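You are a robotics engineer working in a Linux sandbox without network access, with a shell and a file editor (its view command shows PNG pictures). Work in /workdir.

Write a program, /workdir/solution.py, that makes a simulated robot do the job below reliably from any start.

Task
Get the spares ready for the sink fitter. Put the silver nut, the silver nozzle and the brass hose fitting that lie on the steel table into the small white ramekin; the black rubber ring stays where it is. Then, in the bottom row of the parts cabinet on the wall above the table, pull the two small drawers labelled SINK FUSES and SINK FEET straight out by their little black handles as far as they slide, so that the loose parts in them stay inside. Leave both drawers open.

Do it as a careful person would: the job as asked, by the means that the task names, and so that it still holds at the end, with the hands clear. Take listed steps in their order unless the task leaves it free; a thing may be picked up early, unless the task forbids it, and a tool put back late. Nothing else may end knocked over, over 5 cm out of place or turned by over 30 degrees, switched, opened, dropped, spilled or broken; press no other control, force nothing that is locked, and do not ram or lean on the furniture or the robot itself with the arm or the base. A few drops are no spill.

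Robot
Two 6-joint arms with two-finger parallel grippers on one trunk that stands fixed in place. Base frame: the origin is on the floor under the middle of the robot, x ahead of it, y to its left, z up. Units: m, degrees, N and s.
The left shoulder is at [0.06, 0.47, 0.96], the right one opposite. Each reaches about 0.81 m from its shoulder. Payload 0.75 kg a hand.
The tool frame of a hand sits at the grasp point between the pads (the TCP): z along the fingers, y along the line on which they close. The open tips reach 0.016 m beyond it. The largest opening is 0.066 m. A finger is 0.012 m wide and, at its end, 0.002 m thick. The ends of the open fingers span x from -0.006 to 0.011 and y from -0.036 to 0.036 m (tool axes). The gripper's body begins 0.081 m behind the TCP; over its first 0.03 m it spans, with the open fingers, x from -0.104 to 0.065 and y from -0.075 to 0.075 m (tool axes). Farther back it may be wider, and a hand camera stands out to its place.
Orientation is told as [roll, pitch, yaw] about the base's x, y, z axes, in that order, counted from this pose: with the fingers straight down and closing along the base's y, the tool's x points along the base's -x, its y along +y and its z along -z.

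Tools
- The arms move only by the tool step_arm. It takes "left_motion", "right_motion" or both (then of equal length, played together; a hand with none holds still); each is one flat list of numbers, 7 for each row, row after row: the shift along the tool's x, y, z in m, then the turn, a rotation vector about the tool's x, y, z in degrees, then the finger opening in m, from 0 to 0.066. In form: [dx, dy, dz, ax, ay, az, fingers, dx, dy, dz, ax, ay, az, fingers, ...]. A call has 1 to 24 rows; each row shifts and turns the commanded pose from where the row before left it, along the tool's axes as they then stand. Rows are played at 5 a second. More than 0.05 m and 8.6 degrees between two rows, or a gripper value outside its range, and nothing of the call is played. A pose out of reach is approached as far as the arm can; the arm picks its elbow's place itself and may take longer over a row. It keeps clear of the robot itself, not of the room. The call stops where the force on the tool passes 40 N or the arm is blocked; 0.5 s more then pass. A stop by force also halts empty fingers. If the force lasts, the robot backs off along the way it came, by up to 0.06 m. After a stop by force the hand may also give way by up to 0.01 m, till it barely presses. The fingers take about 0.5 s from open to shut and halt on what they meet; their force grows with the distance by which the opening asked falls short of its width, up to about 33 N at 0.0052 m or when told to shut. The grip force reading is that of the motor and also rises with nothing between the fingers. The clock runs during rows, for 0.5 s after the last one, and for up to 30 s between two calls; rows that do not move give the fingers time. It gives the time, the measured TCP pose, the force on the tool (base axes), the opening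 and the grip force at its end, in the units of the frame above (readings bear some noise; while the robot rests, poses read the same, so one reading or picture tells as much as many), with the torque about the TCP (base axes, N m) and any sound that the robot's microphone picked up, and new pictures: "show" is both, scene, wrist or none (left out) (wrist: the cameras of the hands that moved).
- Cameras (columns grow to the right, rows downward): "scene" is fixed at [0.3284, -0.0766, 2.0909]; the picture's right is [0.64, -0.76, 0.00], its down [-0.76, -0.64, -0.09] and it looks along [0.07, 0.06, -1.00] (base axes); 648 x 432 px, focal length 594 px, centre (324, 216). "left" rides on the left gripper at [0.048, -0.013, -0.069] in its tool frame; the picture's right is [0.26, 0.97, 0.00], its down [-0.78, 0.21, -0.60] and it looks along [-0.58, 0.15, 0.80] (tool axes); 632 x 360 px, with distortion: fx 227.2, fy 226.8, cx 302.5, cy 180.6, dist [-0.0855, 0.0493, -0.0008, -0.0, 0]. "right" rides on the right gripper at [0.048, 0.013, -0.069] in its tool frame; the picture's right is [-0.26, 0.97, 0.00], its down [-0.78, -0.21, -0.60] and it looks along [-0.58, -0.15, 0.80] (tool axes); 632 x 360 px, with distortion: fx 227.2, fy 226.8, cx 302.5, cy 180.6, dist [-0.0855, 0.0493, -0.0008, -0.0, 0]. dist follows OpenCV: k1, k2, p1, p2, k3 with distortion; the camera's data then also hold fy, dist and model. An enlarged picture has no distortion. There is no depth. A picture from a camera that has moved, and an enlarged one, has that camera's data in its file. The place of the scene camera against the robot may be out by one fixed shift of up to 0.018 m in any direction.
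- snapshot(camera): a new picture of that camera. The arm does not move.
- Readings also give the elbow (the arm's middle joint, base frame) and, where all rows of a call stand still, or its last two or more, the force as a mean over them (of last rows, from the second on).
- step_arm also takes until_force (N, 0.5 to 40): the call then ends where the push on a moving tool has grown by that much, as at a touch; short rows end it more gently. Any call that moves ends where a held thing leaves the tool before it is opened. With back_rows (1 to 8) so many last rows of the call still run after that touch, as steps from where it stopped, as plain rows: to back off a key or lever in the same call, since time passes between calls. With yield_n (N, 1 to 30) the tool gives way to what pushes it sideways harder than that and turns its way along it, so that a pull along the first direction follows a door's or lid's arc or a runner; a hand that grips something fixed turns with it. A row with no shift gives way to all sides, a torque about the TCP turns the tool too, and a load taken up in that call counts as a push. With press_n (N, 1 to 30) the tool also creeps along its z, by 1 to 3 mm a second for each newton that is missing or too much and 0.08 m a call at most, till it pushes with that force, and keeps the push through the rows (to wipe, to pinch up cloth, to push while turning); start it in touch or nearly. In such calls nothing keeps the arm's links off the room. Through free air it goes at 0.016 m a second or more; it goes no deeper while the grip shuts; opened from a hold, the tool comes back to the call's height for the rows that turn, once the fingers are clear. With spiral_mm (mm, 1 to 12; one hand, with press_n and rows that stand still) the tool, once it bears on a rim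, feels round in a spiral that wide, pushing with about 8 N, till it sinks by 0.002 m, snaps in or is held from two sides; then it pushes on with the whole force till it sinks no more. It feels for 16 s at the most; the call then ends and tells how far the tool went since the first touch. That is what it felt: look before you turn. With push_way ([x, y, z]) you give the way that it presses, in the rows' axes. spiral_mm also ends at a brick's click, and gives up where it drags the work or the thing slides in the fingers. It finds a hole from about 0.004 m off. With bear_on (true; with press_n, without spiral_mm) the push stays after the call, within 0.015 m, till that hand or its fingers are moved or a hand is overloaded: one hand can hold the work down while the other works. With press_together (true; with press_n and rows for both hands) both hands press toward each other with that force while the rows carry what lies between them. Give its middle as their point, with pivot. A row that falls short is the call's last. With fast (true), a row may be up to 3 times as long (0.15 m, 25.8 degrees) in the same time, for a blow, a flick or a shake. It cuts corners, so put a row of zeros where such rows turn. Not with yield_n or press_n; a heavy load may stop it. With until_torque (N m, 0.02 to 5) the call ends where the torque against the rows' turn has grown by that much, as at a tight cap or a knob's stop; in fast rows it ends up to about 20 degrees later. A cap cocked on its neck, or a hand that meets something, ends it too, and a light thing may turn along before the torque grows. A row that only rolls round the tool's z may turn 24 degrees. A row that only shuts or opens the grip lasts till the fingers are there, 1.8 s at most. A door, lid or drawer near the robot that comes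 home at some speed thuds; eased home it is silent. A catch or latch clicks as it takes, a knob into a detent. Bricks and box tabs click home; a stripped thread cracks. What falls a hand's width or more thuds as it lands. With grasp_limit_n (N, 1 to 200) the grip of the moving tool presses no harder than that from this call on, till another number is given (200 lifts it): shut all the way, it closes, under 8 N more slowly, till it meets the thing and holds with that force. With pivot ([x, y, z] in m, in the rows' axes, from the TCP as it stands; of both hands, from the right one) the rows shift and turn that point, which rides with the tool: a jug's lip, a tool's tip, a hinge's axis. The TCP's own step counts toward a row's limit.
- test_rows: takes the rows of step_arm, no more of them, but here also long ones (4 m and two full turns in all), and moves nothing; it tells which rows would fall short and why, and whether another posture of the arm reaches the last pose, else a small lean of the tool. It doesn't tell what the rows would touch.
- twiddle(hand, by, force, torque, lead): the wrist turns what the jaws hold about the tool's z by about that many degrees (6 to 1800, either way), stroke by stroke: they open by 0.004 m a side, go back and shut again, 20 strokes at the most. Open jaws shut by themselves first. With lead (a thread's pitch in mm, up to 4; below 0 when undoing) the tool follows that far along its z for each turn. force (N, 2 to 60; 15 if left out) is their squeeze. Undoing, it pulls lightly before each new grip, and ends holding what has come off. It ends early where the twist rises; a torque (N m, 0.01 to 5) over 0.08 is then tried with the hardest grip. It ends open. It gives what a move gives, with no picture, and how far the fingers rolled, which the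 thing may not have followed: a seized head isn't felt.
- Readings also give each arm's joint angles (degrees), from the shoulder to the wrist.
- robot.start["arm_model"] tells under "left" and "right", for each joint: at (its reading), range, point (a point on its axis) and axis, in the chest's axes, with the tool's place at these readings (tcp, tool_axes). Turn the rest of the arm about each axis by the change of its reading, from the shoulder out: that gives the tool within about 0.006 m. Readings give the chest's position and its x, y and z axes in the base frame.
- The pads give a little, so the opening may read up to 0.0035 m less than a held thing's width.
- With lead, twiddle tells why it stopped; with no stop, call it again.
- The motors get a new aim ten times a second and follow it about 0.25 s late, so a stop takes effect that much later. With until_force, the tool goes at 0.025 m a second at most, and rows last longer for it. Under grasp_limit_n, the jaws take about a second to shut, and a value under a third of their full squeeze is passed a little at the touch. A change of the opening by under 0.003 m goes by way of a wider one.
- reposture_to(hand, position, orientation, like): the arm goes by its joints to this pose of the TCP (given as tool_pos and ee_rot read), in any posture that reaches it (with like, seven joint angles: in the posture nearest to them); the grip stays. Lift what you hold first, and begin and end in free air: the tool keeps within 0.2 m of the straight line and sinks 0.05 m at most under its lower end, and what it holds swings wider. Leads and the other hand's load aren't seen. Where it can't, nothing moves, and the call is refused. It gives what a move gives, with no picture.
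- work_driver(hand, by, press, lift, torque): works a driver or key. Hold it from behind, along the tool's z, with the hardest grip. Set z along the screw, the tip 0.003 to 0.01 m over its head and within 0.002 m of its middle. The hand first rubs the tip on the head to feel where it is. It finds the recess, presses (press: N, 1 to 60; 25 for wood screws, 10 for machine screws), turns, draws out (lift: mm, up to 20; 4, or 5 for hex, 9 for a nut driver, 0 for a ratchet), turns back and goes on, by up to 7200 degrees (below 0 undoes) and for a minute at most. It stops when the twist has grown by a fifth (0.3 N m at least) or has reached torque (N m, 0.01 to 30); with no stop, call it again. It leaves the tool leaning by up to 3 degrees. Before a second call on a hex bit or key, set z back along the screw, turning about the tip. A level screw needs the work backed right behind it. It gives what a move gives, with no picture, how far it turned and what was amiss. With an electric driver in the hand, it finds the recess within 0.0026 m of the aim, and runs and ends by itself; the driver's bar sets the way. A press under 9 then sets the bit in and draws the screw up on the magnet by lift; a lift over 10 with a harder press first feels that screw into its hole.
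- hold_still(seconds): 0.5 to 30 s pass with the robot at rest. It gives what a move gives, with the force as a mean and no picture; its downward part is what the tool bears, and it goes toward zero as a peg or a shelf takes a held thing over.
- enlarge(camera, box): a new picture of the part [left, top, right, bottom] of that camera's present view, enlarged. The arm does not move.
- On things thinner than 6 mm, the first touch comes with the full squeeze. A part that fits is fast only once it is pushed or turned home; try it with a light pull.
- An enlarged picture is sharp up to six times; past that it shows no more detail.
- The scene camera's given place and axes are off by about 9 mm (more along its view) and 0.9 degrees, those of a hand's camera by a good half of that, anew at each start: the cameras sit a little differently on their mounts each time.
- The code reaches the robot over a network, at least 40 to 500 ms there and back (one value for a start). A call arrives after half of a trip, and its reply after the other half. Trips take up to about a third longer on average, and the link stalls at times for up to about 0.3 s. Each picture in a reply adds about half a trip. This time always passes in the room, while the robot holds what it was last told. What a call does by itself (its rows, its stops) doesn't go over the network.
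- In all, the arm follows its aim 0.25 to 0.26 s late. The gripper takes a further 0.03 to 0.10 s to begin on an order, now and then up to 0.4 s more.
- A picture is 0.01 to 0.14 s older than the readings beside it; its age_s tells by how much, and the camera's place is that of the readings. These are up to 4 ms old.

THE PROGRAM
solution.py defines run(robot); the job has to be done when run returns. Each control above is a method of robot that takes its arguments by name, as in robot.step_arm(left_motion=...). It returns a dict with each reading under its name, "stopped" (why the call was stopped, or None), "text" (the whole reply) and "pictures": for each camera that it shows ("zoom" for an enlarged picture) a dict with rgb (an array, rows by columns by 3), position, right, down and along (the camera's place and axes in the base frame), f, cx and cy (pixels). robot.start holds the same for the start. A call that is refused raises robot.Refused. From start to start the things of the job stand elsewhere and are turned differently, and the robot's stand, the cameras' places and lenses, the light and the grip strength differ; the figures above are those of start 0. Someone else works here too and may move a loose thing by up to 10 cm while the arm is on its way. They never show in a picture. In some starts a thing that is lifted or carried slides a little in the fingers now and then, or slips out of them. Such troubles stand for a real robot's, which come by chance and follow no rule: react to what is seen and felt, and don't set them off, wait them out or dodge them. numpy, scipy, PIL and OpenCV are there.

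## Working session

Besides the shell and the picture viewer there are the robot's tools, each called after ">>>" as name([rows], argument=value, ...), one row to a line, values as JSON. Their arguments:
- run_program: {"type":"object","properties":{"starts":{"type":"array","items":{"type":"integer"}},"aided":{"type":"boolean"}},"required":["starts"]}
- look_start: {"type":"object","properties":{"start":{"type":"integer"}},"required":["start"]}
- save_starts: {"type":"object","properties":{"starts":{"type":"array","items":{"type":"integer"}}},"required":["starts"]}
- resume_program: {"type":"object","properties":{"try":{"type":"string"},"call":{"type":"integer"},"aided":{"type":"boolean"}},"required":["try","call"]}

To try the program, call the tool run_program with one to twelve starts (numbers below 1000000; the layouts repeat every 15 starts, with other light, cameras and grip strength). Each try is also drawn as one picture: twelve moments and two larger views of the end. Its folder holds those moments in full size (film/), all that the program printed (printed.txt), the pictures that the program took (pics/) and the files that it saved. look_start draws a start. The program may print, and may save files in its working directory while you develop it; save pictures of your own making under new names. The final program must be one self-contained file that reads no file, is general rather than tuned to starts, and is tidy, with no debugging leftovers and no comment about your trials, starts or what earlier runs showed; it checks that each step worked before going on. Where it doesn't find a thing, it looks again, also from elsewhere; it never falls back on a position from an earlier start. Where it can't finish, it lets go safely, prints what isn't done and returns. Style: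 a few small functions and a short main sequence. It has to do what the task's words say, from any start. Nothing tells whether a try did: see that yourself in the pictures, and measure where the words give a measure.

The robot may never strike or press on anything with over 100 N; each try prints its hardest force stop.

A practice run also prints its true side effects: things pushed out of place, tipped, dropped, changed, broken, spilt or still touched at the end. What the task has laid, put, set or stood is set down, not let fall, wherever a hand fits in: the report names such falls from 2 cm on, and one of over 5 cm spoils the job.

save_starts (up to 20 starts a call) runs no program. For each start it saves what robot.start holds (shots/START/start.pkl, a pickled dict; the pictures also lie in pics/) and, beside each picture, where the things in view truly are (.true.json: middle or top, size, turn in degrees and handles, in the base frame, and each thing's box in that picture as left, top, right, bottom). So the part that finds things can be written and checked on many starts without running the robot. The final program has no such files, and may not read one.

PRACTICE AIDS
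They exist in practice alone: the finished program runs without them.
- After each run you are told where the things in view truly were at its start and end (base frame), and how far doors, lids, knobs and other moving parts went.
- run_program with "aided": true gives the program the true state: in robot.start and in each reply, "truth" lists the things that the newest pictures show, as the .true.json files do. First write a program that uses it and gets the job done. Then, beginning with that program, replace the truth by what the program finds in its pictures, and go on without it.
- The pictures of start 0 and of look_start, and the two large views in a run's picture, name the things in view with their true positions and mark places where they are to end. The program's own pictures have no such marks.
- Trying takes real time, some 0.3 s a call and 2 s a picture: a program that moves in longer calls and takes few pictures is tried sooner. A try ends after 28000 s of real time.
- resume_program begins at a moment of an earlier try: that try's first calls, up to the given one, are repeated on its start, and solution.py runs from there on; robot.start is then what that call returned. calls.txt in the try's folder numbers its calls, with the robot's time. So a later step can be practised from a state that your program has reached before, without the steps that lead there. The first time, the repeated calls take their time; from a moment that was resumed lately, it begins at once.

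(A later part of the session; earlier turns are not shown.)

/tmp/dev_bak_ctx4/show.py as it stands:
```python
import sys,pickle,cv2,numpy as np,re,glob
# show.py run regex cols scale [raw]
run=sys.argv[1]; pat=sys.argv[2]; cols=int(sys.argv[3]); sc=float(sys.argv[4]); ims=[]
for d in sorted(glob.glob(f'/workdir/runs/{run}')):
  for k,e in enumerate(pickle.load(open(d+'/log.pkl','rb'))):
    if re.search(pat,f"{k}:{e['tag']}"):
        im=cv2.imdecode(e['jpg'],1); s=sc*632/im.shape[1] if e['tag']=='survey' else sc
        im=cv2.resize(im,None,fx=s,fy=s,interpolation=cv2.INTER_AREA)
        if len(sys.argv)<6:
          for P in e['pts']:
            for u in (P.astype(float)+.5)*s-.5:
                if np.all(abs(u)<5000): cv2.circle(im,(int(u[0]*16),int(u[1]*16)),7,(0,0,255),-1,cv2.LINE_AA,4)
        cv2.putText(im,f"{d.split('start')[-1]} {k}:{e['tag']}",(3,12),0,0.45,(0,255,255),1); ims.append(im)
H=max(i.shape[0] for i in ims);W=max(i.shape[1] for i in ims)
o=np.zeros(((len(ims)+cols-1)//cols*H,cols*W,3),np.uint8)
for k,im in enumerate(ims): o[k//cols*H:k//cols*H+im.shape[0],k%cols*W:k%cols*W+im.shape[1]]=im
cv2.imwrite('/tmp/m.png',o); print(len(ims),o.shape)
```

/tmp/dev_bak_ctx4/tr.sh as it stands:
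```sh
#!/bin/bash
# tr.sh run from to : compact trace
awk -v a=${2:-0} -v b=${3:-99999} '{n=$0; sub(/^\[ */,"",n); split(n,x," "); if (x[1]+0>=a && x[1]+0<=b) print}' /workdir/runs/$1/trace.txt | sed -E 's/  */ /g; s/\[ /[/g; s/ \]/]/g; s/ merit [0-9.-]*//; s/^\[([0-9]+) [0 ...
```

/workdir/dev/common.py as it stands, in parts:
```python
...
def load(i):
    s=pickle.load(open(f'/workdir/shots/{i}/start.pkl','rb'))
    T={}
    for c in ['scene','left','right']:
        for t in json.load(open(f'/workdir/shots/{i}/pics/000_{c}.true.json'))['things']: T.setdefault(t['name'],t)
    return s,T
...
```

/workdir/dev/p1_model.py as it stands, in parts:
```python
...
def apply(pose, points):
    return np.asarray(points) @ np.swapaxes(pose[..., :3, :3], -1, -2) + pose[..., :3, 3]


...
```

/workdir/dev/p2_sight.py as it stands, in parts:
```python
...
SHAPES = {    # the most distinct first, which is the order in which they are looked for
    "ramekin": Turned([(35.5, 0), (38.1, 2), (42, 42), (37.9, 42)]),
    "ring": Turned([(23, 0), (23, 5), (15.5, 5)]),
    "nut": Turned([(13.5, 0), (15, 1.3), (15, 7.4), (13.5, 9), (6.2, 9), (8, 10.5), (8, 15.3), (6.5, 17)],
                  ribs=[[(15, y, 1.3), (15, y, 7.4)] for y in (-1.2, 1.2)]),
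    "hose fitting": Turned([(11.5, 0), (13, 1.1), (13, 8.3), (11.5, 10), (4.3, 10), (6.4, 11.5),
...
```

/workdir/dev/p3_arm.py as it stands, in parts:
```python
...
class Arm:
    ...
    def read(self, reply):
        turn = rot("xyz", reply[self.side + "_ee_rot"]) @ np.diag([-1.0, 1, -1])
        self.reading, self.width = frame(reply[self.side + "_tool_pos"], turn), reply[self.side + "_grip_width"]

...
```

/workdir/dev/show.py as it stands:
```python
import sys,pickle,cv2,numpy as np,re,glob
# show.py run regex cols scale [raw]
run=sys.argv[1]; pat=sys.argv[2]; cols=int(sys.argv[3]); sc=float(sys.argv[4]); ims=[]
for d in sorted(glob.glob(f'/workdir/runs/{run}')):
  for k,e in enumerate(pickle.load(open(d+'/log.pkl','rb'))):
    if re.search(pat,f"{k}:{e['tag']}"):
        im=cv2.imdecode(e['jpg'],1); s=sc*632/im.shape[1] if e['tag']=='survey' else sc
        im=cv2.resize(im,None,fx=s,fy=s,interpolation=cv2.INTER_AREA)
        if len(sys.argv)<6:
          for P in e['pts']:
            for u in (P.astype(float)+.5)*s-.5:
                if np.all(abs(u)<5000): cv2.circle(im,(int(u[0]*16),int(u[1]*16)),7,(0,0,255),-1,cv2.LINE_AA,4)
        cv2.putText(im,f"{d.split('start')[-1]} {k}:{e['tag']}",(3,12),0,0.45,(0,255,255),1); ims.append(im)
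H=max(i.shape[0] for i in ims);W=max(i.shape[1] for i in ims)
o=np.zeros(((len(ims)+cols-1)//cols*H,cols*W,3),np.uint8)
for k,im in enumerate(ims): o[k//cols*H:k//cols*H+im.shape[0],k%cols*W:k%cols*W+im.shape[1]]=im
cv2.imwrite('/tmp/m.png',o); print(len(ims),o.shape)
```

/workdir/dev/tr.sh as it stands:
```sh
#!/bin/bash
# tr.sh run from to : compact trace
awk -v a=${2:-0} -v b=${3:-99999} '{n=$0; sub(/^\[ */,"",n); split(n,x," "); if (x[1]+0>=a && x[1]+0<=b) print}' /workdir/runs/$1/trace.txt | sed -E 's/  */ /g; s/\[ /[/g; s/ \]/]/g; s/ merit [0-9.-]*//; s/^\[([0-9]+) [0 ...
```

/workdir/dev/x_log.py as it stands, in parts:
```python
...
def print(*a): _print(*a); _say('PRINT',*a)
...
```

View /tmp/m1.png

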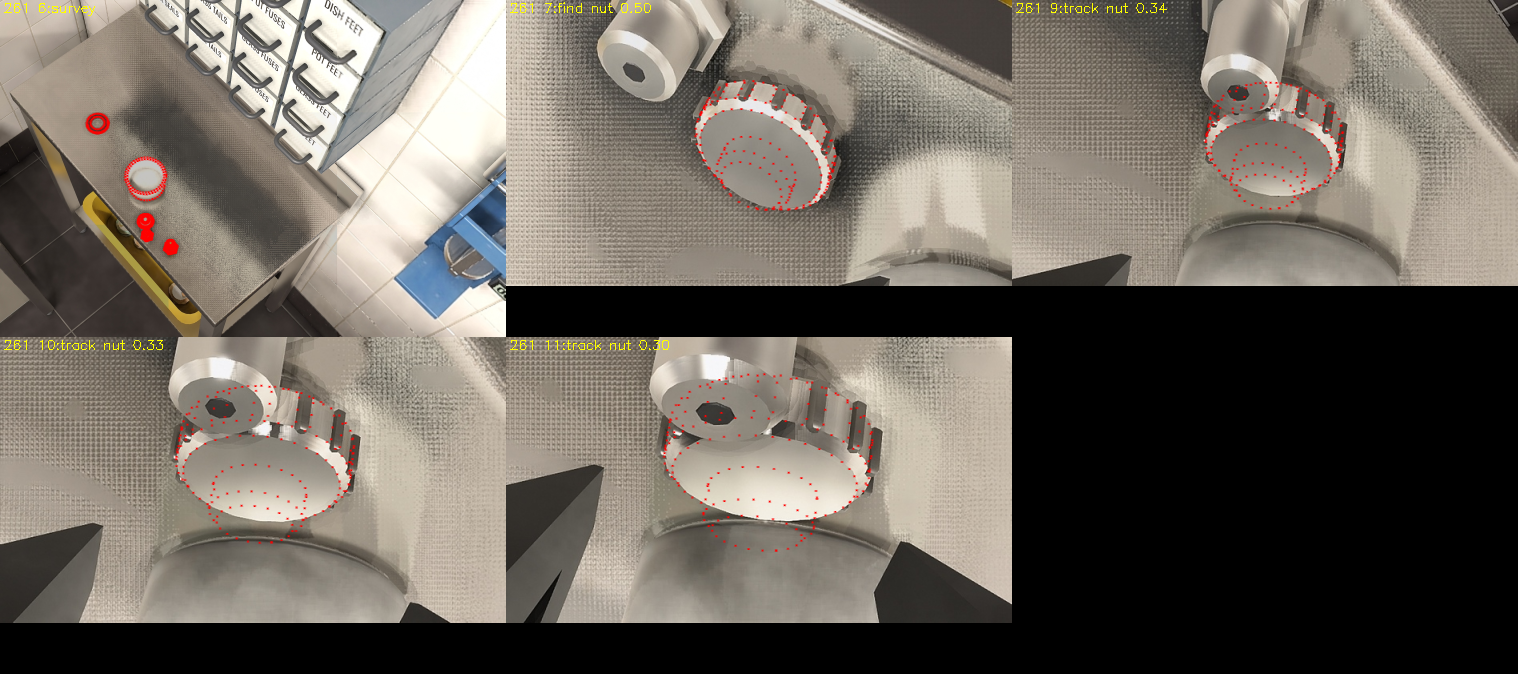

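View /tmp/m.png

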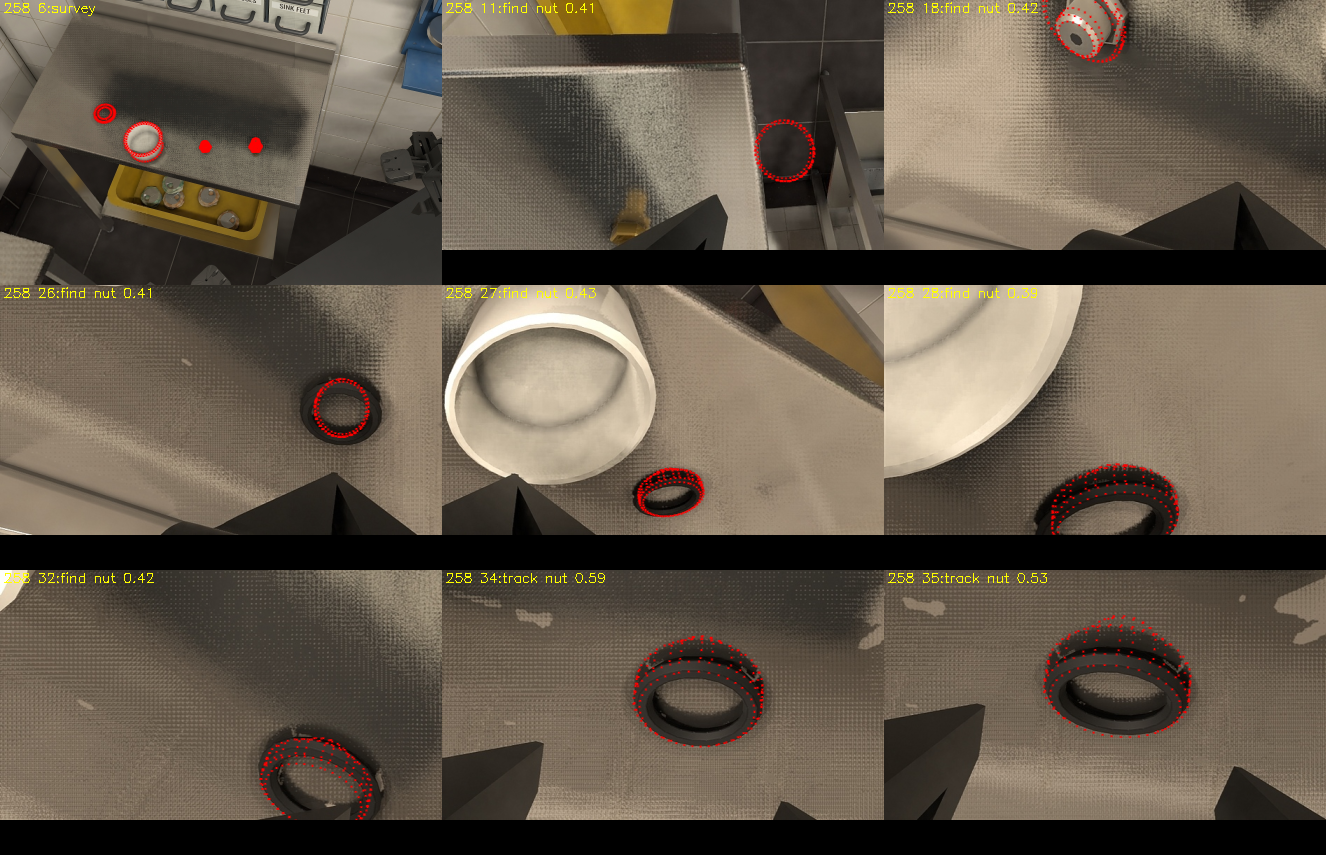

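```bash
cd /workdir/dev; for d in ../runs/018_*; do r=$(basename $d); echo "#### $r"; ./tr.sh $r | grep -E "FAULT|dropped|held thing|SOUND|PRINT|TRUTH MOVED|== " | grep -v -E "levelling|pick_up|put_in" | cut -c1-150 | head -24; done
```

```text
#### 018_start256
0 ## FAULT ['nodrawers', None]
30 ## FAULT ['lift', 'nut']
31 dropped from [389.8 -38.1 942.6]
32 PRINT the nut slipped out of the fingers
88 ## FAULT ['lift', 'nozzle']
89 dropped from [459.5 -197.9 954.3]
90 PRINT the nozzle slipped out of the fingers
145 ## FAULT ['lift', 'hose fitting']
146 dropped from [538.7 -133 961.5]
147 PRINT the hose fitting slipped out of the fingers
181 TRUTH MOVED rinse nozzle [-3 0 0] tilt 0
191 PRINT Not done: SINK FUSES is not fully open; SINK FEET is not fully open.
#### 018_start258
0 ## FAULT ['nodrawers', None]
24 ## FAULT ['carry', 'nut', 0.6]
25 STOP stopped in row 7 (left hand): the held thing left the tool; the commanded pose is now the measured one | 
25 PRINT the nut slipped out of the fingers
35 == scout ['nut']
85 PRINT lost sight of the nut
107 PRINT lost sight of the nut
123 PRINT lost sight of the nut
138 PRINT lost sight of the nut
163 ## FAULT ['carry', 'nozzle', 0.6]
165 dropped from [522.2 54.9 977.8]
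166 PRINT the nozzle slipped out of the fingers
230 ## FAULT ['carry', 'hose fitting', 0.6]
232 dropped from [492.6 15.1 977.2]
233 PRINT the hose fitting slipped out of the fingers
269 TRUTH MOVED rinse nozzle [7 -6 -1] tilt 104
280 PRINT Not done: the nut is not in the ramekin; SINK FUSES is not fully open; SINK FEET is not fully open.
#### 018_start259
0 ## FAULT ['nodrawers', None]
30 PRINT the fingers missed the nut
59 ## FAULT ['rim', 'nut']
60 dropped from [558.7 56.5 965.7]
61 PRINT the nut slipped out of the fingers
92 ## FAULT ['rim', 'nozzle']
93 TRUTH MOVED wash arm nut [3 -3 0] tilt 0
93 dropped from [543.5 70 967.9]
94 PRINT the nozzle slipped out of the fingers
126 ## FAULT ['rim', 'hose fitting']
127 TRUTH MOVED rinse nozzle [10 9 -5] tilt 104
127 dropped from [534.4 50.8 975.3]
128 PRINT the hose fitting slipped out of the fingers
138 == scout ['hose fitting']
189 PRINT the hose fitting is nowhere to be seen
200 PRINT Not done: SINK FUSES is not fully open; SINK FEET is not fully open.
#### 018_start261
0 ## FAULT ['nodrawers', None]
23 ## FAULT ['carry', 'nut', 1.0]
25 dropped from [554 -16.7 996.5]
26 PRINT the nut slipped out of the fingers
48 PRINT the fingers missed the nut
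69 PRINT the fingers missed the nut
91 PRINT the fingers missed the nut
114 PRINT the fingers missed the nut
140 ## FAULT ['lift', 'nozzle']
141 dropped from [527.1 -4.9 952]
142 PRINT the nozzle slipped out of the fingers
207 ## FAULT ['carry', 'hose fitting', 0.3]
209 dropped from [510 -53 965.8]
210 TRUTH MOVED hose tail [-1377 -173 -106] tilt 46
210 PRINT the hose fitting slipped out of the fingers
211 TRUTH MOVED hose tail [-156 44 -34] tilt 104
219 == scout ['hose fitting']
264 PRINT the hose fitting is nowhere to be seen
274 == scout ['hose fitting']
318 PRINT the hose fitting is nowhere to be seen
328 == scout ['hose fitting']
372 PRINT the hose fitting is nowhere to be seen
382 == scout ['hose fitting']
426 PRINT the hose fitting is nowhere to be seen
#### 018_start263
0 ## FAULT ['nodrawers', None]
24 ## FAULT ['lift', 'nut']
25 dropped from [557.5 -155 944.9]
26 PRINT the nut slipped out of the fingers
58 STOP stopped in row 9 (right hand): the held thing left the tool; the commanded pose is now the measured one | 
58 PRINT the nut slipped out of the fingers
59 STOP stopped in row 1 (right hand): the held thing left the tool; the commanded pose is now the measured one | 
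82 ## FAULT ['carry', 'nozzle', 1.0]
84 dropped from [506.7 -33.4 1003.1]
85 PRINT the nozzle slipped out of the fingers
99 PRINT lost sight of the nozzle
121 TRUTH MOVED hose tail [-1 -4 0] tilt 0
135 TRUTH MOVED wash arm nut [-4 0 0] tilt 0
135 TRUTH MOVED ramekin [-4 0 0] tilt 0
162 ## FAULT ['carry', 'hose fitting', 1.0]
164 dropped from [503.7 -31.2 1000.4]
165 PRINT the hose fitting slipped out of the fingers
173 == scout ['hose fitting']
223 PRINT Not done: SINK FUSES is not fully open; SINK FEET is not fully open.
#### 018_start265
0 ## FAULT ['nodrawers', None]
14 ## FAULT ['moved', 'nut', [0.03, 0.02]]
66 ## FAULT ['moved', 'nozzle', [-0.02, 0.07]]
118 ## FAULT ['moved', 'hose fitting', [0.01, -0.012]]
154 PRINT Not done: SINK FUSES is not fully open; SINK FEET is not fully open.
#### 018_start267
0 ## FAULT ['nodrawers', None]
26 ## FAULT ['ramekin', 'nut', [0.0, 0.03]]
79 ## FAULT ['ramekin', 'nozzle', [0.06, 0.07]]
102 TRUTH MOVED wash arm nut [-4 3 0] tilt 0
102 TRUTH MOVED ramekin [-3 3 0] tilt 0
127 ## FAULT ['ramekin', 'hose fitting', [-0.012, 0.012]]
150 PRINT Not done: SINK FUSES is not fully open; SINK FEET is not fully open.
#### 018_start269
0 ## FAULT ['nodrawers', None]
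14 ## FAULT ['late', 'nut', [0.03, 0.03]]
16 PRINT lost sight of the nut
83 ## FAULT ['late', 'ramekin nozzle', [0.03, 0.04]]
130 TRUTH MOVED wash arm nut [2 3 1] tilt 0
130 TRUTH MOVED ramekin [3 3 0] tilt 0
151 ## FAULT ['slide', 'hose fitting', [0.004, 0, 0.004], 15]
173 PRINT Not done: SINK FUSES is not fully open; SINK FEET is not fully open.
```

```bash
cd /workdir/dev; ./tr.sh 018_start259 14 42 | cut -c1-200; echo; ./tr.sh 018_start263 44 70 | cut -c1-200; echo;  ./tr.sh 018_start258 11 26 | cut -c1-200; sed -n 20,27p ../runs/018_start258/calls.txt
```

```text
14 travel left at [326.7 -77.3 987.6] pitch 65 q [-64 47 43 -1 65 2] miss [6.2 4.4 -6.2] lead [1.4 -3.2 6.3] F [-12.5, 22.1, -5.2] w 0.0463 bend 43
15 calibrate#1 left 0.98 mount [5.3 2.8 -3.9]
16 find#2 nut r40 score 0.60 shift [16.4 -4.3 2.5] tilt 3.4
16 faced offsets [0.1 -0.3 0.1 -2.8 0.7 -0.7] shift [-3.2 6 0.5]
17 travel left at [406.5 -36.2 960.3] pitch 60 q [-56 47 50 3 52 1] miss [-1.1 -2.3 -3.1] lead [0.6 1.7 25.2] F [15.7, -23.6, 1.4] w 0.0463 bend 50
17 settle True calls 0 miss [-1.1 -2.3 -3.1] deg 0.6 lead [0.6 1.7 25.2] F [15.7, -23.6, 1.4] w 0.0463 bend 50
18 track#3 nut r16 score 0.71 shift [-0.2 -3.6 0.2] tilt 0.4
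19 settle True calls 1 miss [-1.1 1.8 0.3] deg 0.9 lead [0.2 -3.8 5.9] F [-13.5, 22.7, -0.6] w 0.0463 bend 45
20 track#4 nut r8 score 0.69 shift [0.1 -0.7 0.2] tilt 0.4
22 settle True calls 2 miss [0.6 -0.3 1.1] deg 1.2 lead [2 -2.1 4.8] F [-17.4, 25.4, -3.3] w 0.0463 bend 40
23 track#5 nut r4 score 0.62 shift [0.1 -0.2 0.5] tilt 0.7
27 settle True calls 4 miss [0.1 0.1 0.6] deg 1.4 lead [-0 -3.1 24.4] F [-7.8, 13.2, -7.5] w 0.0463 bend 40
28 track#6 nut r4 score 0.61 shift [-0.1 0.3 -0.2] tilt 0.7
29 fingers 0.0000 moved [-0.8 -1.5 5.1] lead [-0.5 -2 19.4] F [-9.6, 13.4, -6.0] w 0.0 bend 39
30 fingers 0.0460 moved [0.4 -0.4 0.4] lead [-0.9 -1.6 19] F [7.5, -10.8, 0.3] w 0.046 bend 39
30 PRINT the fingers missed the nut
31 travel left at [137.5 228 1056.9] pitch 75 q [-70 -16 107 -0 74 0] miss [-3.3 1.1 1.4] lead [-2.3 4.2 5.3] F [4.6, -11.7, 5.2] w 0.046 bend 108
40 survey#7 cpu 6s rame 0.66 e[-12 6]; ring 0.70; nut 0.59 e[-9 5]; hose 0.61 e[-15 6]; nozz 0.51 e[-10 5]
40 == pick_up left ['nut']
41 fingers 0.0460 moved [-1.4 2 -1.4] lead [-0.9 2.2 6.7] F [3.2, -6.9, 0.4] w 0.046 bend 108
42 travel left at [316 -60.4 987.6] pitch 65 q [-64 46 46 3 64 1] miss [4.6 2.3 -9.5] lead [3.2 -1.6 6.8] F [-11.0, 21.9, -4.4] w 0.046 bend 45

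44 settle True calls 3 miss [0.1 0.1 -0.1] deg 0.4 lead [0.9 2.4 19.3] F [17.4, 9.9, -2.8] w 0.0459 bend 76
45 track#10 nut r4 score 0.57 shift [-0.1 -0.3 0.1] tilt 0.4
46 fingers 0.0000 moved [1 -0.4 -0.2] lead [1.1 2.5 19] F [12.5, 6.6, 0.2] w 0.0144 bend 77
47 picked offsets [-0.2 0.3 -0.2 -1.8 -0.4 -0.5] shift [7.6 3 0.5]
47 == put_in_ramekin right []
47 detour via [1 -6 19 0 -15 10] least gap 6
48 travel right at [508.8 -33.3 1000.1] pitch 65 q [43 51 33 9 72 -16] miss [2.5 0.1 0.1] lead [-3 3.3 2.6] F [-21.2, -19.9, -9.2] w 0.0144 bend 32
49 find#11 ramekin r20 score 0.78 shift [2.4 -2.8 1.7] tilt 0.6
49 faced offsets [0.2 0.4 -0.5 -1.5 -0.3 -1] shift [7.6 0.6 -0.7]
50 load#12 nut r10 score 0.50 shift [0.5 -0.1 -0.2] tilt 9.8
50 release plan fall 1 slot [16.6 8.4] held [15.2 -0.6 24.3] at [601.5 -47.7 915.6] pitch 50 q [38 57 44 1 39 1]
50 detour via [1 2 -2 -5 -5 11] least gap 7
51 travel right at [596.7 -50.1 963.6] pitch 50 q [38 54 41 1 46 1] miss [-2 1 -0.4] lead [2 -1.4 24] F [20.7, 17.0, 2.0] w 0.0144 bend 41
51 settle True calls 0 miss [-2 1 -0.4] deg 0.3 lead [2 -1.4 24] F [20.7, 17.0, 2.0] w 0.0144 bend 41
52 track#13 ramekin r10 score 0.59 shift [1.1 -2.4 -0.7] tilt 0.2
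53 load#14 nut r10 score 0.55 shift [0.5 0.2 -3.5] tilt 5.4
53 release plan fall 1 slot [16.7 8.5] held [16.6 -0.5 27.1] at [600.9 -48.1 918.7] pitch 50 q [38 56 44 1 40 1]
54 travel right at [596.1 -50.5 966.7] pitch 50 q [38 53 41 1 46 1] miss [3.5 -0.4 6.3] lead [0.6 -0.9 22] F [-9.4, -5.6, -7.9] w 0.0144 bend 40
56 settle True calls 2 miss [-0.4 1.5 3.4] deg 0.3 lead [-1.6 0.7 28.1] F [-3.3, -3.9, -8.2] w 0.0144 bend 40
57 track#15 ramekin r10 score 0.59 shift [0.1 -0 0.1] tilt 0.6
58 STOP stopped in row 9 (right hand): the held thing left the tool; the commanded pose is now the measured one | 
58 PRINT the nut slipped out of the fingers
58 detour via [-7 -12 20 -13 -15 6] least gap 11
59 STOP stopped in row 1 (right hand): the held thing left the tool; the commanded pose is now the measured one | 
59 detour via [-7 -12 20 -13 -15 6] least gap 10
60 travel right at [165.6 -219.2 1057.3] pitch 74 q [70 -16 107 0 74 0] miss [-3.5 -1.9 4.9] lead [-0.7 -1.4 0.7] F [5.4, 10.8, 4.1] w 0.0 bend 108
67 survey#16 cpu 5s rame 0.61 e[10 -2]; ring 0.49; nut 0.47 IN e[16 -4]; hose 0.49 e[8 -2]; nozz 0.50 e[12 -4]
67 == pick_up right ['nozzle']
68 fingers 0.0460 moved [-1.2 -1.6 -0.5] lead [0.5 0.2 1.2] F [-1.4, -2.2, -3.5] w 0.0454 bend 109
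69 travel right at [504.9 -25.4 982.6] pitch 65 q [46 51 36 -2 68 9] miss [6.1 -9 -10] lead [4.1 3.3 -7.1] F [-17.7, -18.1, -4.6] w 0.0454 bend 37
70 find#17 nozzle r20 score 0.64 shift [-3.8 2.8 -0.5] tilt 0.4
70 faced offsets [0.7 0.5 -0.3 -2 -0.8 0] shift [11.9 -4.9 2]

12 survey#0 cpu 8s rame 0.70 e[-7 0]; ring 0.55; nut 0.51 e[-2 -1]; hose 0.49 e[-5 0]; nozz 0.58 e[-4 -0]
12 == pick_up left ['nut']
13 fingers 0.0460 moved [-1.5 0.6 -1.1] lead [-0.5 -0.2 5.4] F [1.4, -8.2, 1.6] w 0.0459 bend 108
14 travel left at [384.2 55.6 987.6] pitch 65 q [-52 29 73 -1 54 2] miss [2.9 2.3 -3.8] lead [3.4 -2.8 4.2] F [-12.2, 14.5, -3.0] w 0.0459 bend 72
15 calibrate#1 left 0.96 mount [-1.5 1.4 2.1]
16 find#2 nut r40 score 0.65 shift [-5 -4 -3.1] tilt 4.1
16 faced offsets [-0.3 -0 -0.1 2.4 1.6 0.7] shift [2.2 -5.3 1.9]
17 travel left at [453 96.7 964.7] pitch 70 q [-43 35 67 -3 57 -0] miss [1.6 1.3 -1] lead [1.6 -1.8 1.9] F [-13.2, 11.5, -2.1] w 0.0459 bend 67
17 settle True calls 0 miss [1.6 1.3 -1] deg 0.2 lead [1.6 -1.8 1.9] F [-13.2, 11.5, -2.1] w 0.0459 bend 67
18 track#3 nut r16 score 0.69 shift [2.3 -3 2.6] tilt 1.0
19 settle True calls 1 miss [1.1 1.9 -1.4] deg 1.2 lead [0.7 -5 3.2] F [-14.8, 15.3, -1.2] w 0.0459 bend 66
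20 track#4 nut r8 score 0.75 shift [-0.4 -0.2 -0.4] tilt 0.8
21 settle True calls 1 miss [0.3 0.1 -0.5] deg 1.7 lead [0.7 -4.8 3.2] F [-15.5, 14.6, -0.7] w 0.0459 bend 65
22 track#5 nut r4 score 0.72 shift [-0.3 0.3 -0] tilt 0.4
23 fingers 0.0000 moved [1.4 -0.6 0.4] lead [-0 -3.7 2.8] F [-14.6, 13.1, -0.7] w 0.0136 bend 65
24 picked offsets [-0.3 0.2 -0.1 2.5 2.1 2.4] shift [1.7 -4.3 2.2]
24 == put_in_ramekin left []
24 ## FAULT ['carry', 'nut', 0.6]
25 STOP stopped in row 7 (left hand): the held thing left the tool; the commanded pose is now the measured one | 
25 PRINT the nut slipped out of the fingers
26 travel left at [157.6 222.7 1056.5] pitch 77 q [-70 -16 107 0 74 -0] miss [-4.5 4.6 12.1] lead [0.9 -0.5 -1.4] F [5.6, -10.7, 5.3] w 0.0001 bend 108
20 40.6 s enlarge
21 42.4 s step_arm
22 42.5 s enlarge
23 44.1 s step_arm
24 46.1 s step_arm
25 48.2 s step_arm
26 52.0 s step_arm
27 52.1 s snapshot
```

```bash
cd /workdir/dev; python3 show.py '018_start259' '^([2-6]|8):' 3 0.7; ls ../runs/018_start258/film ../runs/018_start258/pics | head -40
```

```text
6 (500, 1326, 3)
../runs/018_start258/film:
00_0s.png
01_32s.png
02_52s.png
03_107s.png
04_140s.png
05_182s.png
06_232s.png
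07_289s.png
08_380s.png
09_473s.png
10_587s.png
11_663s.png

../runs/018_start258/pics:
000_left.json
000_left.png
000_right.json
000_right.png
000_scene.json
000_scene.png
006_scene.json
006_scene.png
007_zoom.json
007_zoom.png
008_zoom.json
008_zoom.png
009_zoom.json
009_zoom.png
010_zoom.json
010_zoom.png
011_zoom.json
011_zoom.png
012_zoom.json
012_zoom.png
013_zoom.json
013_zoom.png
014_zoom.json
014_zoom.png
018_zoom.json
```

View /tmp/m.png

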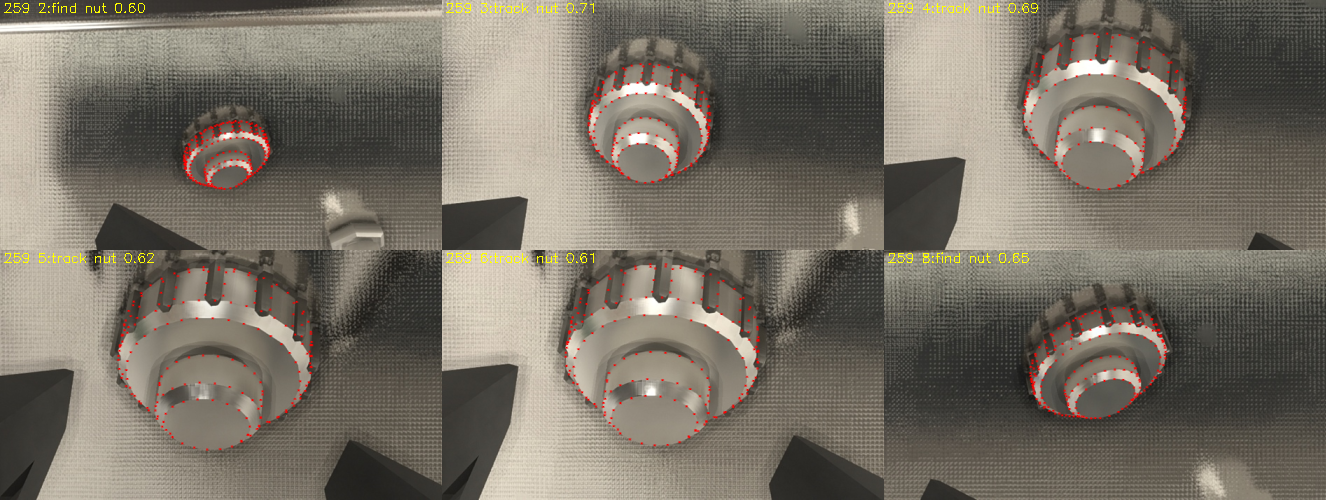

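```bash
cd /workdir/dev; for d in ../runs/016_* ../runs/017_*; do r=$(basename $d); echo -n "${r: -3}: "; ./tr.sh $r | grep -E "find#.*ramekin" | sed -E 's/.*shift (\[[^]]*\]).*/\1/' | tr '\n' ' '; echo -n "  close: "; ./tr.sh $r | grep -E "fingers 0.0000" | head -3 | sed -E 's/.*moved \[[^ ]* [^ ]* ([^]]*)\].*/\1/' | tr '\n' ' '; echo; done; for r in 016_start230 017_start247 017_start249 017_start254 018_start263; do echo $r; ./tr.sh $r | grep -E "load#" | cut -c1-90| awk '{gsub(/[][]/,""); n=NF; if (($(n-4))^2+($(n-3))^2+($(n-2))^2>7) print}'; done
```

```text
218: [2.5 -2.5 1.2] [1.5 -2.4 -1.1] [-0.6 -1.3 -2.1]   close: -0.3 -0.9 -0 
219: [0 1.9 -0.3] [-1 0.3 -0.5] [-0.5 0.8 0.6] [-0.3 -1.3 0.3] [-0.9 -1.7 0.6]   close: 2.6 -1.2 0.7 
220: [3.2 -1.5 -0.4] [-2.9 1.4 0] [-2.9 2.3 -1.6]   close: -0.4 0.4 1.2 
221: [-0.4 0.6 1.4] [-1.3 -0.1 1.6] [-2.4 -0.7 0.5]   close: 0.3 0.6 0.3 
222: [-2.6 -1.1 1.2] [-2.4 4 1.6] [-2.1 0.4 -0.9]   close: 0.9 -0.1 -0 
223: [2.5 0.6 0] [1.5 -0.1 0.7] [-3.4 -0.7 0]   close: 0.1 1 1.3 
225: [-5.8 4.1 1.2] [-1.7 0.1 0.2] [-0.4 -0.2 -1.1]   close: -0.4 -0.4 -0.5 
230: [1.4 -5 2.1] [-3.5 0.4 1.3] [-0.7 4.9 -0.7]   close: 0.9 0 -0 
241: [-3.4 4 0.9] [-8.5 1.5 0.5] [-2.8 -0.1 -1.1]   close: 0.5 0 0.2 
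242: [1.7 3.2 -0.1] [0.5 1.2 0.8] [-4.1 0.7 -1]   close: 0.8 0.3 0.6 
243: [-4.9 5.1 0.4] [-1.5 -0.2 0.6] [-1.4 0.3 -0.6]   close: 0.4 0.6 -0.8 
244: [-0.3 1.3 1.1] [-0.9 1.3 0.7] [-4.8 -0.5 -1.9]   close: -0.5 0.1 0.8 
246: [6 -0.3 0.1] [-1.3 1.4 1.2] [-4.4 0.9 -1.5]   close: 0.5 1.1 0.5 
247: [0.6 -0 0.9] [-0.6 0.7 0.4] [0.4 0.2 -1.4]   close: 1.1 0.6 -0 
249: [-1.5 4.3 1] [-0.8 -1.1 -0.6] [-1.7 -0.5 -0.9]   close: -0.9 -0 1.3 
254: [-2.7 -8.4 0.3] [-0.7 -2.1 -1.4] [1.5 1.5 -3]   close: 1.8 -1.2 0 
016_start230
64 load#18 nozzle r10 score 0.48 shift 0.9 0.5 -2.6 tilt 13.0
67 load#20 nozzle r10 score 0.56 shift 1 1.5 2.6 tilt 2.6
017_start247
27 load#7 nut r10 score 0.56 shift -2 3.3 0 tilt 10.3
017_start249
101 load#28 hose fitting r10 score 0.45 shift 0.4 0.8 -3.9 tilt 10.5
136 load#37 hose fitting r10 score 0.48 shift 2.4 -1.1 -2.2 tilt 8.9
017_start254
25 load#7 nut r10 score 0.52 shift -4.5 -1 1.3 tilt 13.2
018_start263
53 load#14 nut r10 score 0.55 shift 0.5 0.2 -3.5 tilt 5.4
126 load#32 nozzle r10 score 0.51 shift 4.7 7.6 5.3 tilt 9.8
```

```bash
cd /workdir/dev; cat > t_slide.py <<'EOF'
import sys,pickle,glob
for f in ('p1_model','p2_sight'): exec(open(f'/workdir/dev/{f}.py').read())
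N={'nut':'wash arm nut','nozzle':'rinse nozzle','hose fitting':'hose tail'}
for pat in sys.argv[1:]:
  for d in sorted(glob.glob('/workdir/runs/'+pat)):
    L=pickle.load(open(d+'/log.pkl','rb')); line=d[-3:]; first=None; lastn=-99
    for k,e in enumerate(L):
        if e['tag'].startswith('survey'): first=None
        if e['tag'].startswith('load'):
            n=e['name']
            if first is None: first=e['load'][1]; line+=f" | {n[:3]}"
            t=e['truth'].get(N[n]); m=SHAPES[n].middle
            z0=apply(e['hand']@first,m)[2]; z1=apply(e['fit'],m)[2]; zt=t['centre'][2]
            line+=f" {1000*(zt-z0):+.0f}({1000*(z1-z0):+.0f})t{t.get('tilt')}"
    print(line)
EOF
python3 t_slide.py '016_*' '018_*'
```

```text
218 | nut -0(-0)t10 +1(-0)t5 | noz +1(+0)t14 +1(+0)t5 | hos -0(+0)t9 -0(+0)t10
219 | nut -0(-0)t9 -0(-1)t6 | noz +1(+0)t14 +1(+0)t10 | hos -0(-1)t1 -1(-1)t15 +0(-1)t0 -1(-1)t14 +0(-1)t1 -0(-1)t14
220 | nut +0(+1)t5 +1(-0)t15 | noz +0(+1)t14 +0(-1)t20 | hos -0(+0)t14 -1(-0)t10
221 | nut +1(-0)t1 +1(-0)t18 | noz +1(-1)t10 +0(-1)t1 | hos +1(+0)t10 -0(+0)t1
222 | nut -1(+0)t10 +0(-0)t4 | noz +2(+1)t19 +0(-0)t0 | hos -1(+0)t14 -1(-0)t5
223 | nut +0(+0)t5 +1(-0)t30 | noz +0(-0)t9 +1(-0)t10 | hos -0(-2)t10 -1(-2)t5
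225 | nut +1(+1)t9 +1(+0)t5 | noz +0(+0)t10 +0(-0)t5 | hos +0(-0)t28 -0(+0)t20
230 | nut +2(+1)t14 -1(-0)t10 | noz -1(-3)t5 -1(-3)t9 | hos +0(-0)t9 +1(-0)t5
256 | nut +1(+0)t5 +1(-0)t10 | noz -2(-0)t5 -1(-1)t4 | hos +1(-1)t85 +0(-0)t80
258 | noz +5(-6)t101 +4(-4)t92 | hos +2(-0)t110 -1(-1)t112
259 | nut -1(-0)t4 +0(-1)t5 | noz -0(+0)t19 -0(-0)t15 | hos -0(+1)t19 -0(+0)t5
261 | noz +1(+0)t9 +0(-0)t10
263 | nut +1(-0)t10 -3(-3)t6 | noz +5(+5)t10 +8(+8)t10 | hos -0(-1)t95 -0(-1)t114
265 | nut +0(-0)t6 -0(-0)t11 | noz +1(+1)t14 +1(-0)t20 | hos +0(+0)t14 -0(+0)t9
267 | nut -2(-1)t8 -1(-1)t7 | noz +1(+0)t17 +0(-1)t25 | hos -1(+1)t15 +0(+0)t1
269 | nut +1(+0)t18 +1(+1)t5 | noz -0(+0)t16 -11(-0)t19 | noz +1(+0)t14 +1(+0)t4 | hos +4(+3)t11 +5(+6)t5
```

```bash
cd /workdir/dev; ./tr.sh 018_start269 80 100 | grep -E "track|load#|LETGO|lower" | cut -c1-140;  ./tr.sh 018_start269 14 17 | grep track; for k in "track#[0-9]* ramekin" "track#[0-9]* nut" "track#[0-9]* nozzle" "track#[0-9]* hose" "find#[0-9]* nut" "find#[0-9]* nozzle" "find#[0-9]* hose" "find#[0-9]* ramekin"; do echo -n "$k: "; cat ../runs/01[67]_*/trace.txt | grep -E "$k" | sed -E 's/.*score ([0-9.]+).*/\1/' | sort -n | head -12 | tr '\n' ' '; echo; done; echo; for r in 256 258 263; do ./tr.sh 018_start$r | grep -E "(find|track)#.* (nozzle|hose).*tilt (9|1[0-9])[0-9]\." | sed -E 's/.*(find|track)#([0-9]+) (...).* r([0-9]+) score ([0-9.]+).*tilt (.*)/\1#\2 \3 r\4 \5 t\6/' | tr '\n' ';'; echo; done;  ./tr.sh 018_start263 92 100 | cut -c1-150; ./tr.sh 018_start263 107 127 | cut -c1-150
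```

```text
84 load#23 nozzle r10 score 0.60 shift [-0.8 -0.1 0.2] tilt 17.9
86 track#24 ramekin r10 score 0.32 shift [4.2 -10.8 -10.3] tilt 3.3
87 load#25 nozzle r10 score 0.64 shift [0.3 -0.1 0.2] tilt 18.0
89 track#26 ramekin r10 score 0.43 shift [-1 -4.9 3.9] tilt 1.1
93 lower miss [1.8 -0.7 4.3] lead [-1 2.8 13.7] F [15.5, 14.1, 1.2] w 0.0125 bend 38
93 LETGO nozzle believed [6 19.5] gap 17 tilt 19 true [38 43] gap 10 tilt 20
16 track#3 nut r16 score 0.14 shift [-8.6 1.1 0.5] tilt 1.2
track#[0-9]* ramekin: 0.40 0.40 0.43 0.43 0.44 0.47 0.49 0.49 0.50 0.51 0.52 0.53 
track#[0-9]* nut: 0.44 0.45 0.45 0.46 0.47 0.47 0.49 0.49 0.49 0.49 0.49 0.51 
track#[0-9]* nozzle: 0.43 0.45 0.45 0.46 0.47 0.47 0.47 0.48 0.48 0.49 0.49 0.50 
track#[0-9]* hose: 0.52 0.53 0.55 0.55 0.55 0.55 0.56 0.56 0.56 0.56 0.57 0.57 
find#[0-9]* nut: 0.50 0.56 0.56 0.58 0.58 0.60 0.60 0.62 0.62 0.62 0.63 0.65 
find#[0-9]* nozzle: 0.42 0.49 0.51 0.61 0.62 0.65 0.67 0.67 0.68 0.68 0.68 0.69 
find#[0-9]* hose: 0.52 0.53 0.53 0.55 0.57 0.57 0.58 0.58 0.60 0.61 0.61 0.63 
find#[0-9]* ramekin: 0.67 0.68 0.68 0.68 0.68 0.69 0.69 0.69 0.69 0.70 0.70 0.71 

find#39 hos r20 0.41 t103.8;find#40 hos r60 0.48 t103.4;track#41 hos r16 0.41 t104.0;track#42 hos r8 0.43 t103.6;track#43 hos r4 0.45 t102.5;
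find#51 noz r20 0.63 t105.4;track#52 noz r16 0.64 t105.6;track#53 noz r8 0.63 t105.9;track#54 noz r4 0.61 t105.6;track#55 noz r4 0.64 t105.5;find#67 hos r20 0.54 t101.9;track#68 hos r16 0.48 t102.4;track#69 hos r8 0.51 t102.6;track#70 hos r4 0.57 t102.8;track#71 hos r4 0.53 t103.2;
find#43 hos r60 0.23 t95.0;find#44 hos r60 0.21 t98.8;find#45 hos r60 0.25 t100.3;find#46 hos r60 0.34 t91.3;find#47 hos r60 0.32 t97.3;find#48 hos r60 0.25 t107.2;find#49 hos r60 0.46 t100.4;find#50 hos r20 0.41 t101.3;find#51 hos r60 0.31 t109.3;track#52 hos r16 0.49 t103.0;track#53 hos r8 0.61 t103.6;track#54 hos r4 0.66 t103.7;
94 survey#22 cpu 6s rame 0.61 e[10 -2]; ring 0.49; nut 0.43 IN e[11 -2]; hose 0.49 e[7 -1]; nozz 0.58 e[8 -1]
94 == pick_up right ['nozzle']
95 fingers 0.0460 moved [-1.2 -1.9 -1.1] lead [1.6 0.4 -2.1] F [-0.8, -3.1, -4.4] w 0.0459 bend 107
96 travel right at [398 -48.3 991.1] pitch 65 q [52 30 70 3 56 -2] miss [7.7 -5.5 -6.8] lead [2.4 3.5 -9.6] F [-11.4, -12.5, -1.9] w 0.0459 bend 69
97 find#23 nozzle r20 score 0.76 shift [5.6 -2 -0] tilt 0.7
97 faced offsets [0.4 0.7 -0.5 -1.8 -0.6 -0.3] shift [3.7 -1.2 1.6]
98 travel right at [441.9 -65.6 963.3] pitch 55 q [58 45 55 -33 74 83] miss [-1 0.3 -7.9] lead [1 2.4 -7.2] F [-10.5, -18.7, -2.4] w 0.0459 bend 55
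98 settle True calls 0 miss [-1 0.3 -7.9] deg 0.6 lead [1 2.4 -7.2] F [-10.5, -18.7, -2.4] w 0.0459 bend 55
99 track#24 nozzle r16 score 0.26 shift [-6.1 2.1 -13.6] tilt 1.5
99 PRINT lost sight of the nozzle
100 travel right at [160.6 -216.8 1058.1] pitch 74 q [70 -16 107 -0 74 -0] miss [-0.6 -0.7 6.1] lead [-1.9 1 0.2] F [5.1, 9.5, 6.2] w 0.0459 bend 107
107 survey#25 cpu 7s rame 0.61 e[11 -2]; ring 0.49; nut 0.43 IN e[14 -3]; hose 0.48 e[9 -2]; nozz 0.58 e[7 -0]
107 == pick_up right ['nozzle']
108 fingers 0.0460 moved [-1.4 -1.4 -1.4] lead [-0.5 2.4 1.6] F [2.2, 6.6, 2.5] w 0.0459 bend 107
109 travel right at [397.7 -48.2 991.1] pitch 65 q [51 31 69 3 56 -2] miss [4 -2.3 -5.8] lead [4.7 3.5 -7.3] F [-10.7, -12.7, -2.0] w 0.0459 bend 69
110 find#26 nozzle r20 score 0.77 shift [0.2 -0.5 -0.2] tilt 0.6
110 faced offsets [0.3 0.7 -0.7 -1.7 -0.5 -0.4] shift [2.7 -0.7 1.4]
111 travel right at [441.6 -65.5 963.3] pitch 55 q [58 45 55 -34 74 83] miss [1.8 0.4 -4.6] lead [0.1 2.3 -8.6] F [-10.4, -18.1, -3.1] w 0.0459 bend 5
111 settle True calls 0 miss [1.8 0.4 -4.6] deg 0.5 lead [0.1 2.3 -8.6] F [-10.4, -18.1, -3.1] w 0.0459 bend 54
112 track#27 nozzle r16 score 0.27 shift [-7.9 4.9 -16] tilt 0.8
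113 settle True calls 1 miss [-1.2 1.1 0.5] deg 0.5 lead [1.7 -2.2 -13.4] F [0.2, 3.3, 6.1] w 0.0459 bend 57
114 track#28 nozzle r8 score 0.34 shift [4.4 -4.9 6.6] tilt 1.6
115 settle True calls 1 miss [0 -0.6 0.4] deg 0.7 lead [1.3 -1.8 -13.7] F [0.4, 0.7, 5.1] w 0.0459 bend 57
116 track#29 nozzle r4 score 0.28 shift [-2.5 0.8 0.2] tilt 1.1
119 settle True calls 3 miss [-0.1 0.8 0.7] deg 0.6 lead [0.8 2.3 3] F [-5.9, -8.0, -5.3] w 0.0459 bend 57
120 track#30 nozzle r4 score 0.32 shift [-0.9 0.8 2.3] tilt 1.6
121 TRUTH MOVED hose tail [-1 -4 0] tilt 0
121 fingers 0.0000 moved [-0.3 0.2 0.2] lead [0.6 2.1 2.2] F [-0.3, -0.6, 0.7] w 0.0123 bend 57
122 picked offsets [0.6 0.6 -0.8 -2.4 -0 0.7] shift [9.3 -2.3 4.9]
122 == put_in_ramekin right []
124 travel right at [509.2 -33.4 1000.1] pitch 65 q [42 51 34 9 71 -17] miss [0.1 -1.4 3.3] lead [3.1 1.5 -7.2] F [-18.6, -16.4, -6.9] w 0.0123 bend 3
125 find#31 ramekin r20 score 0.81 shift [-0 -4.4 5.4] tilt 0.8
125 faced offsets [0.6 0.5 -0.7 -2.3 -0.2 0.5] shift [9.8 1 -0.3]
126 load#32 nozzle r10 score 0.51 shift [4.7 7.6 5.3] tilt 9.8
126 release plan fall 17 slot [-11.6 18] held [9.4 -0.1 25.8] at [574.5 -47.6 928.8] pitch 45 q [30 57 43 43 54 -65]
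126 detour via [9 -12 19 -29 -12 12] least gap 8
127 travel right at [578.1 -52.4 960.5] pitch 45 q [30 56 39 41 58 -62] miss [2 0.5 1.5] lead [2.6 -0.6 -9.6] F [-21.6, -11.1, -1.6] w 0.0123 bend 38
127 settle True calls 0 miss [2 0.5 1.5] deg 0.4 lead [2.6 -0.6 -9.6] F [-21.6, -11.1, -1.6] w 0.0123 bend 38
```

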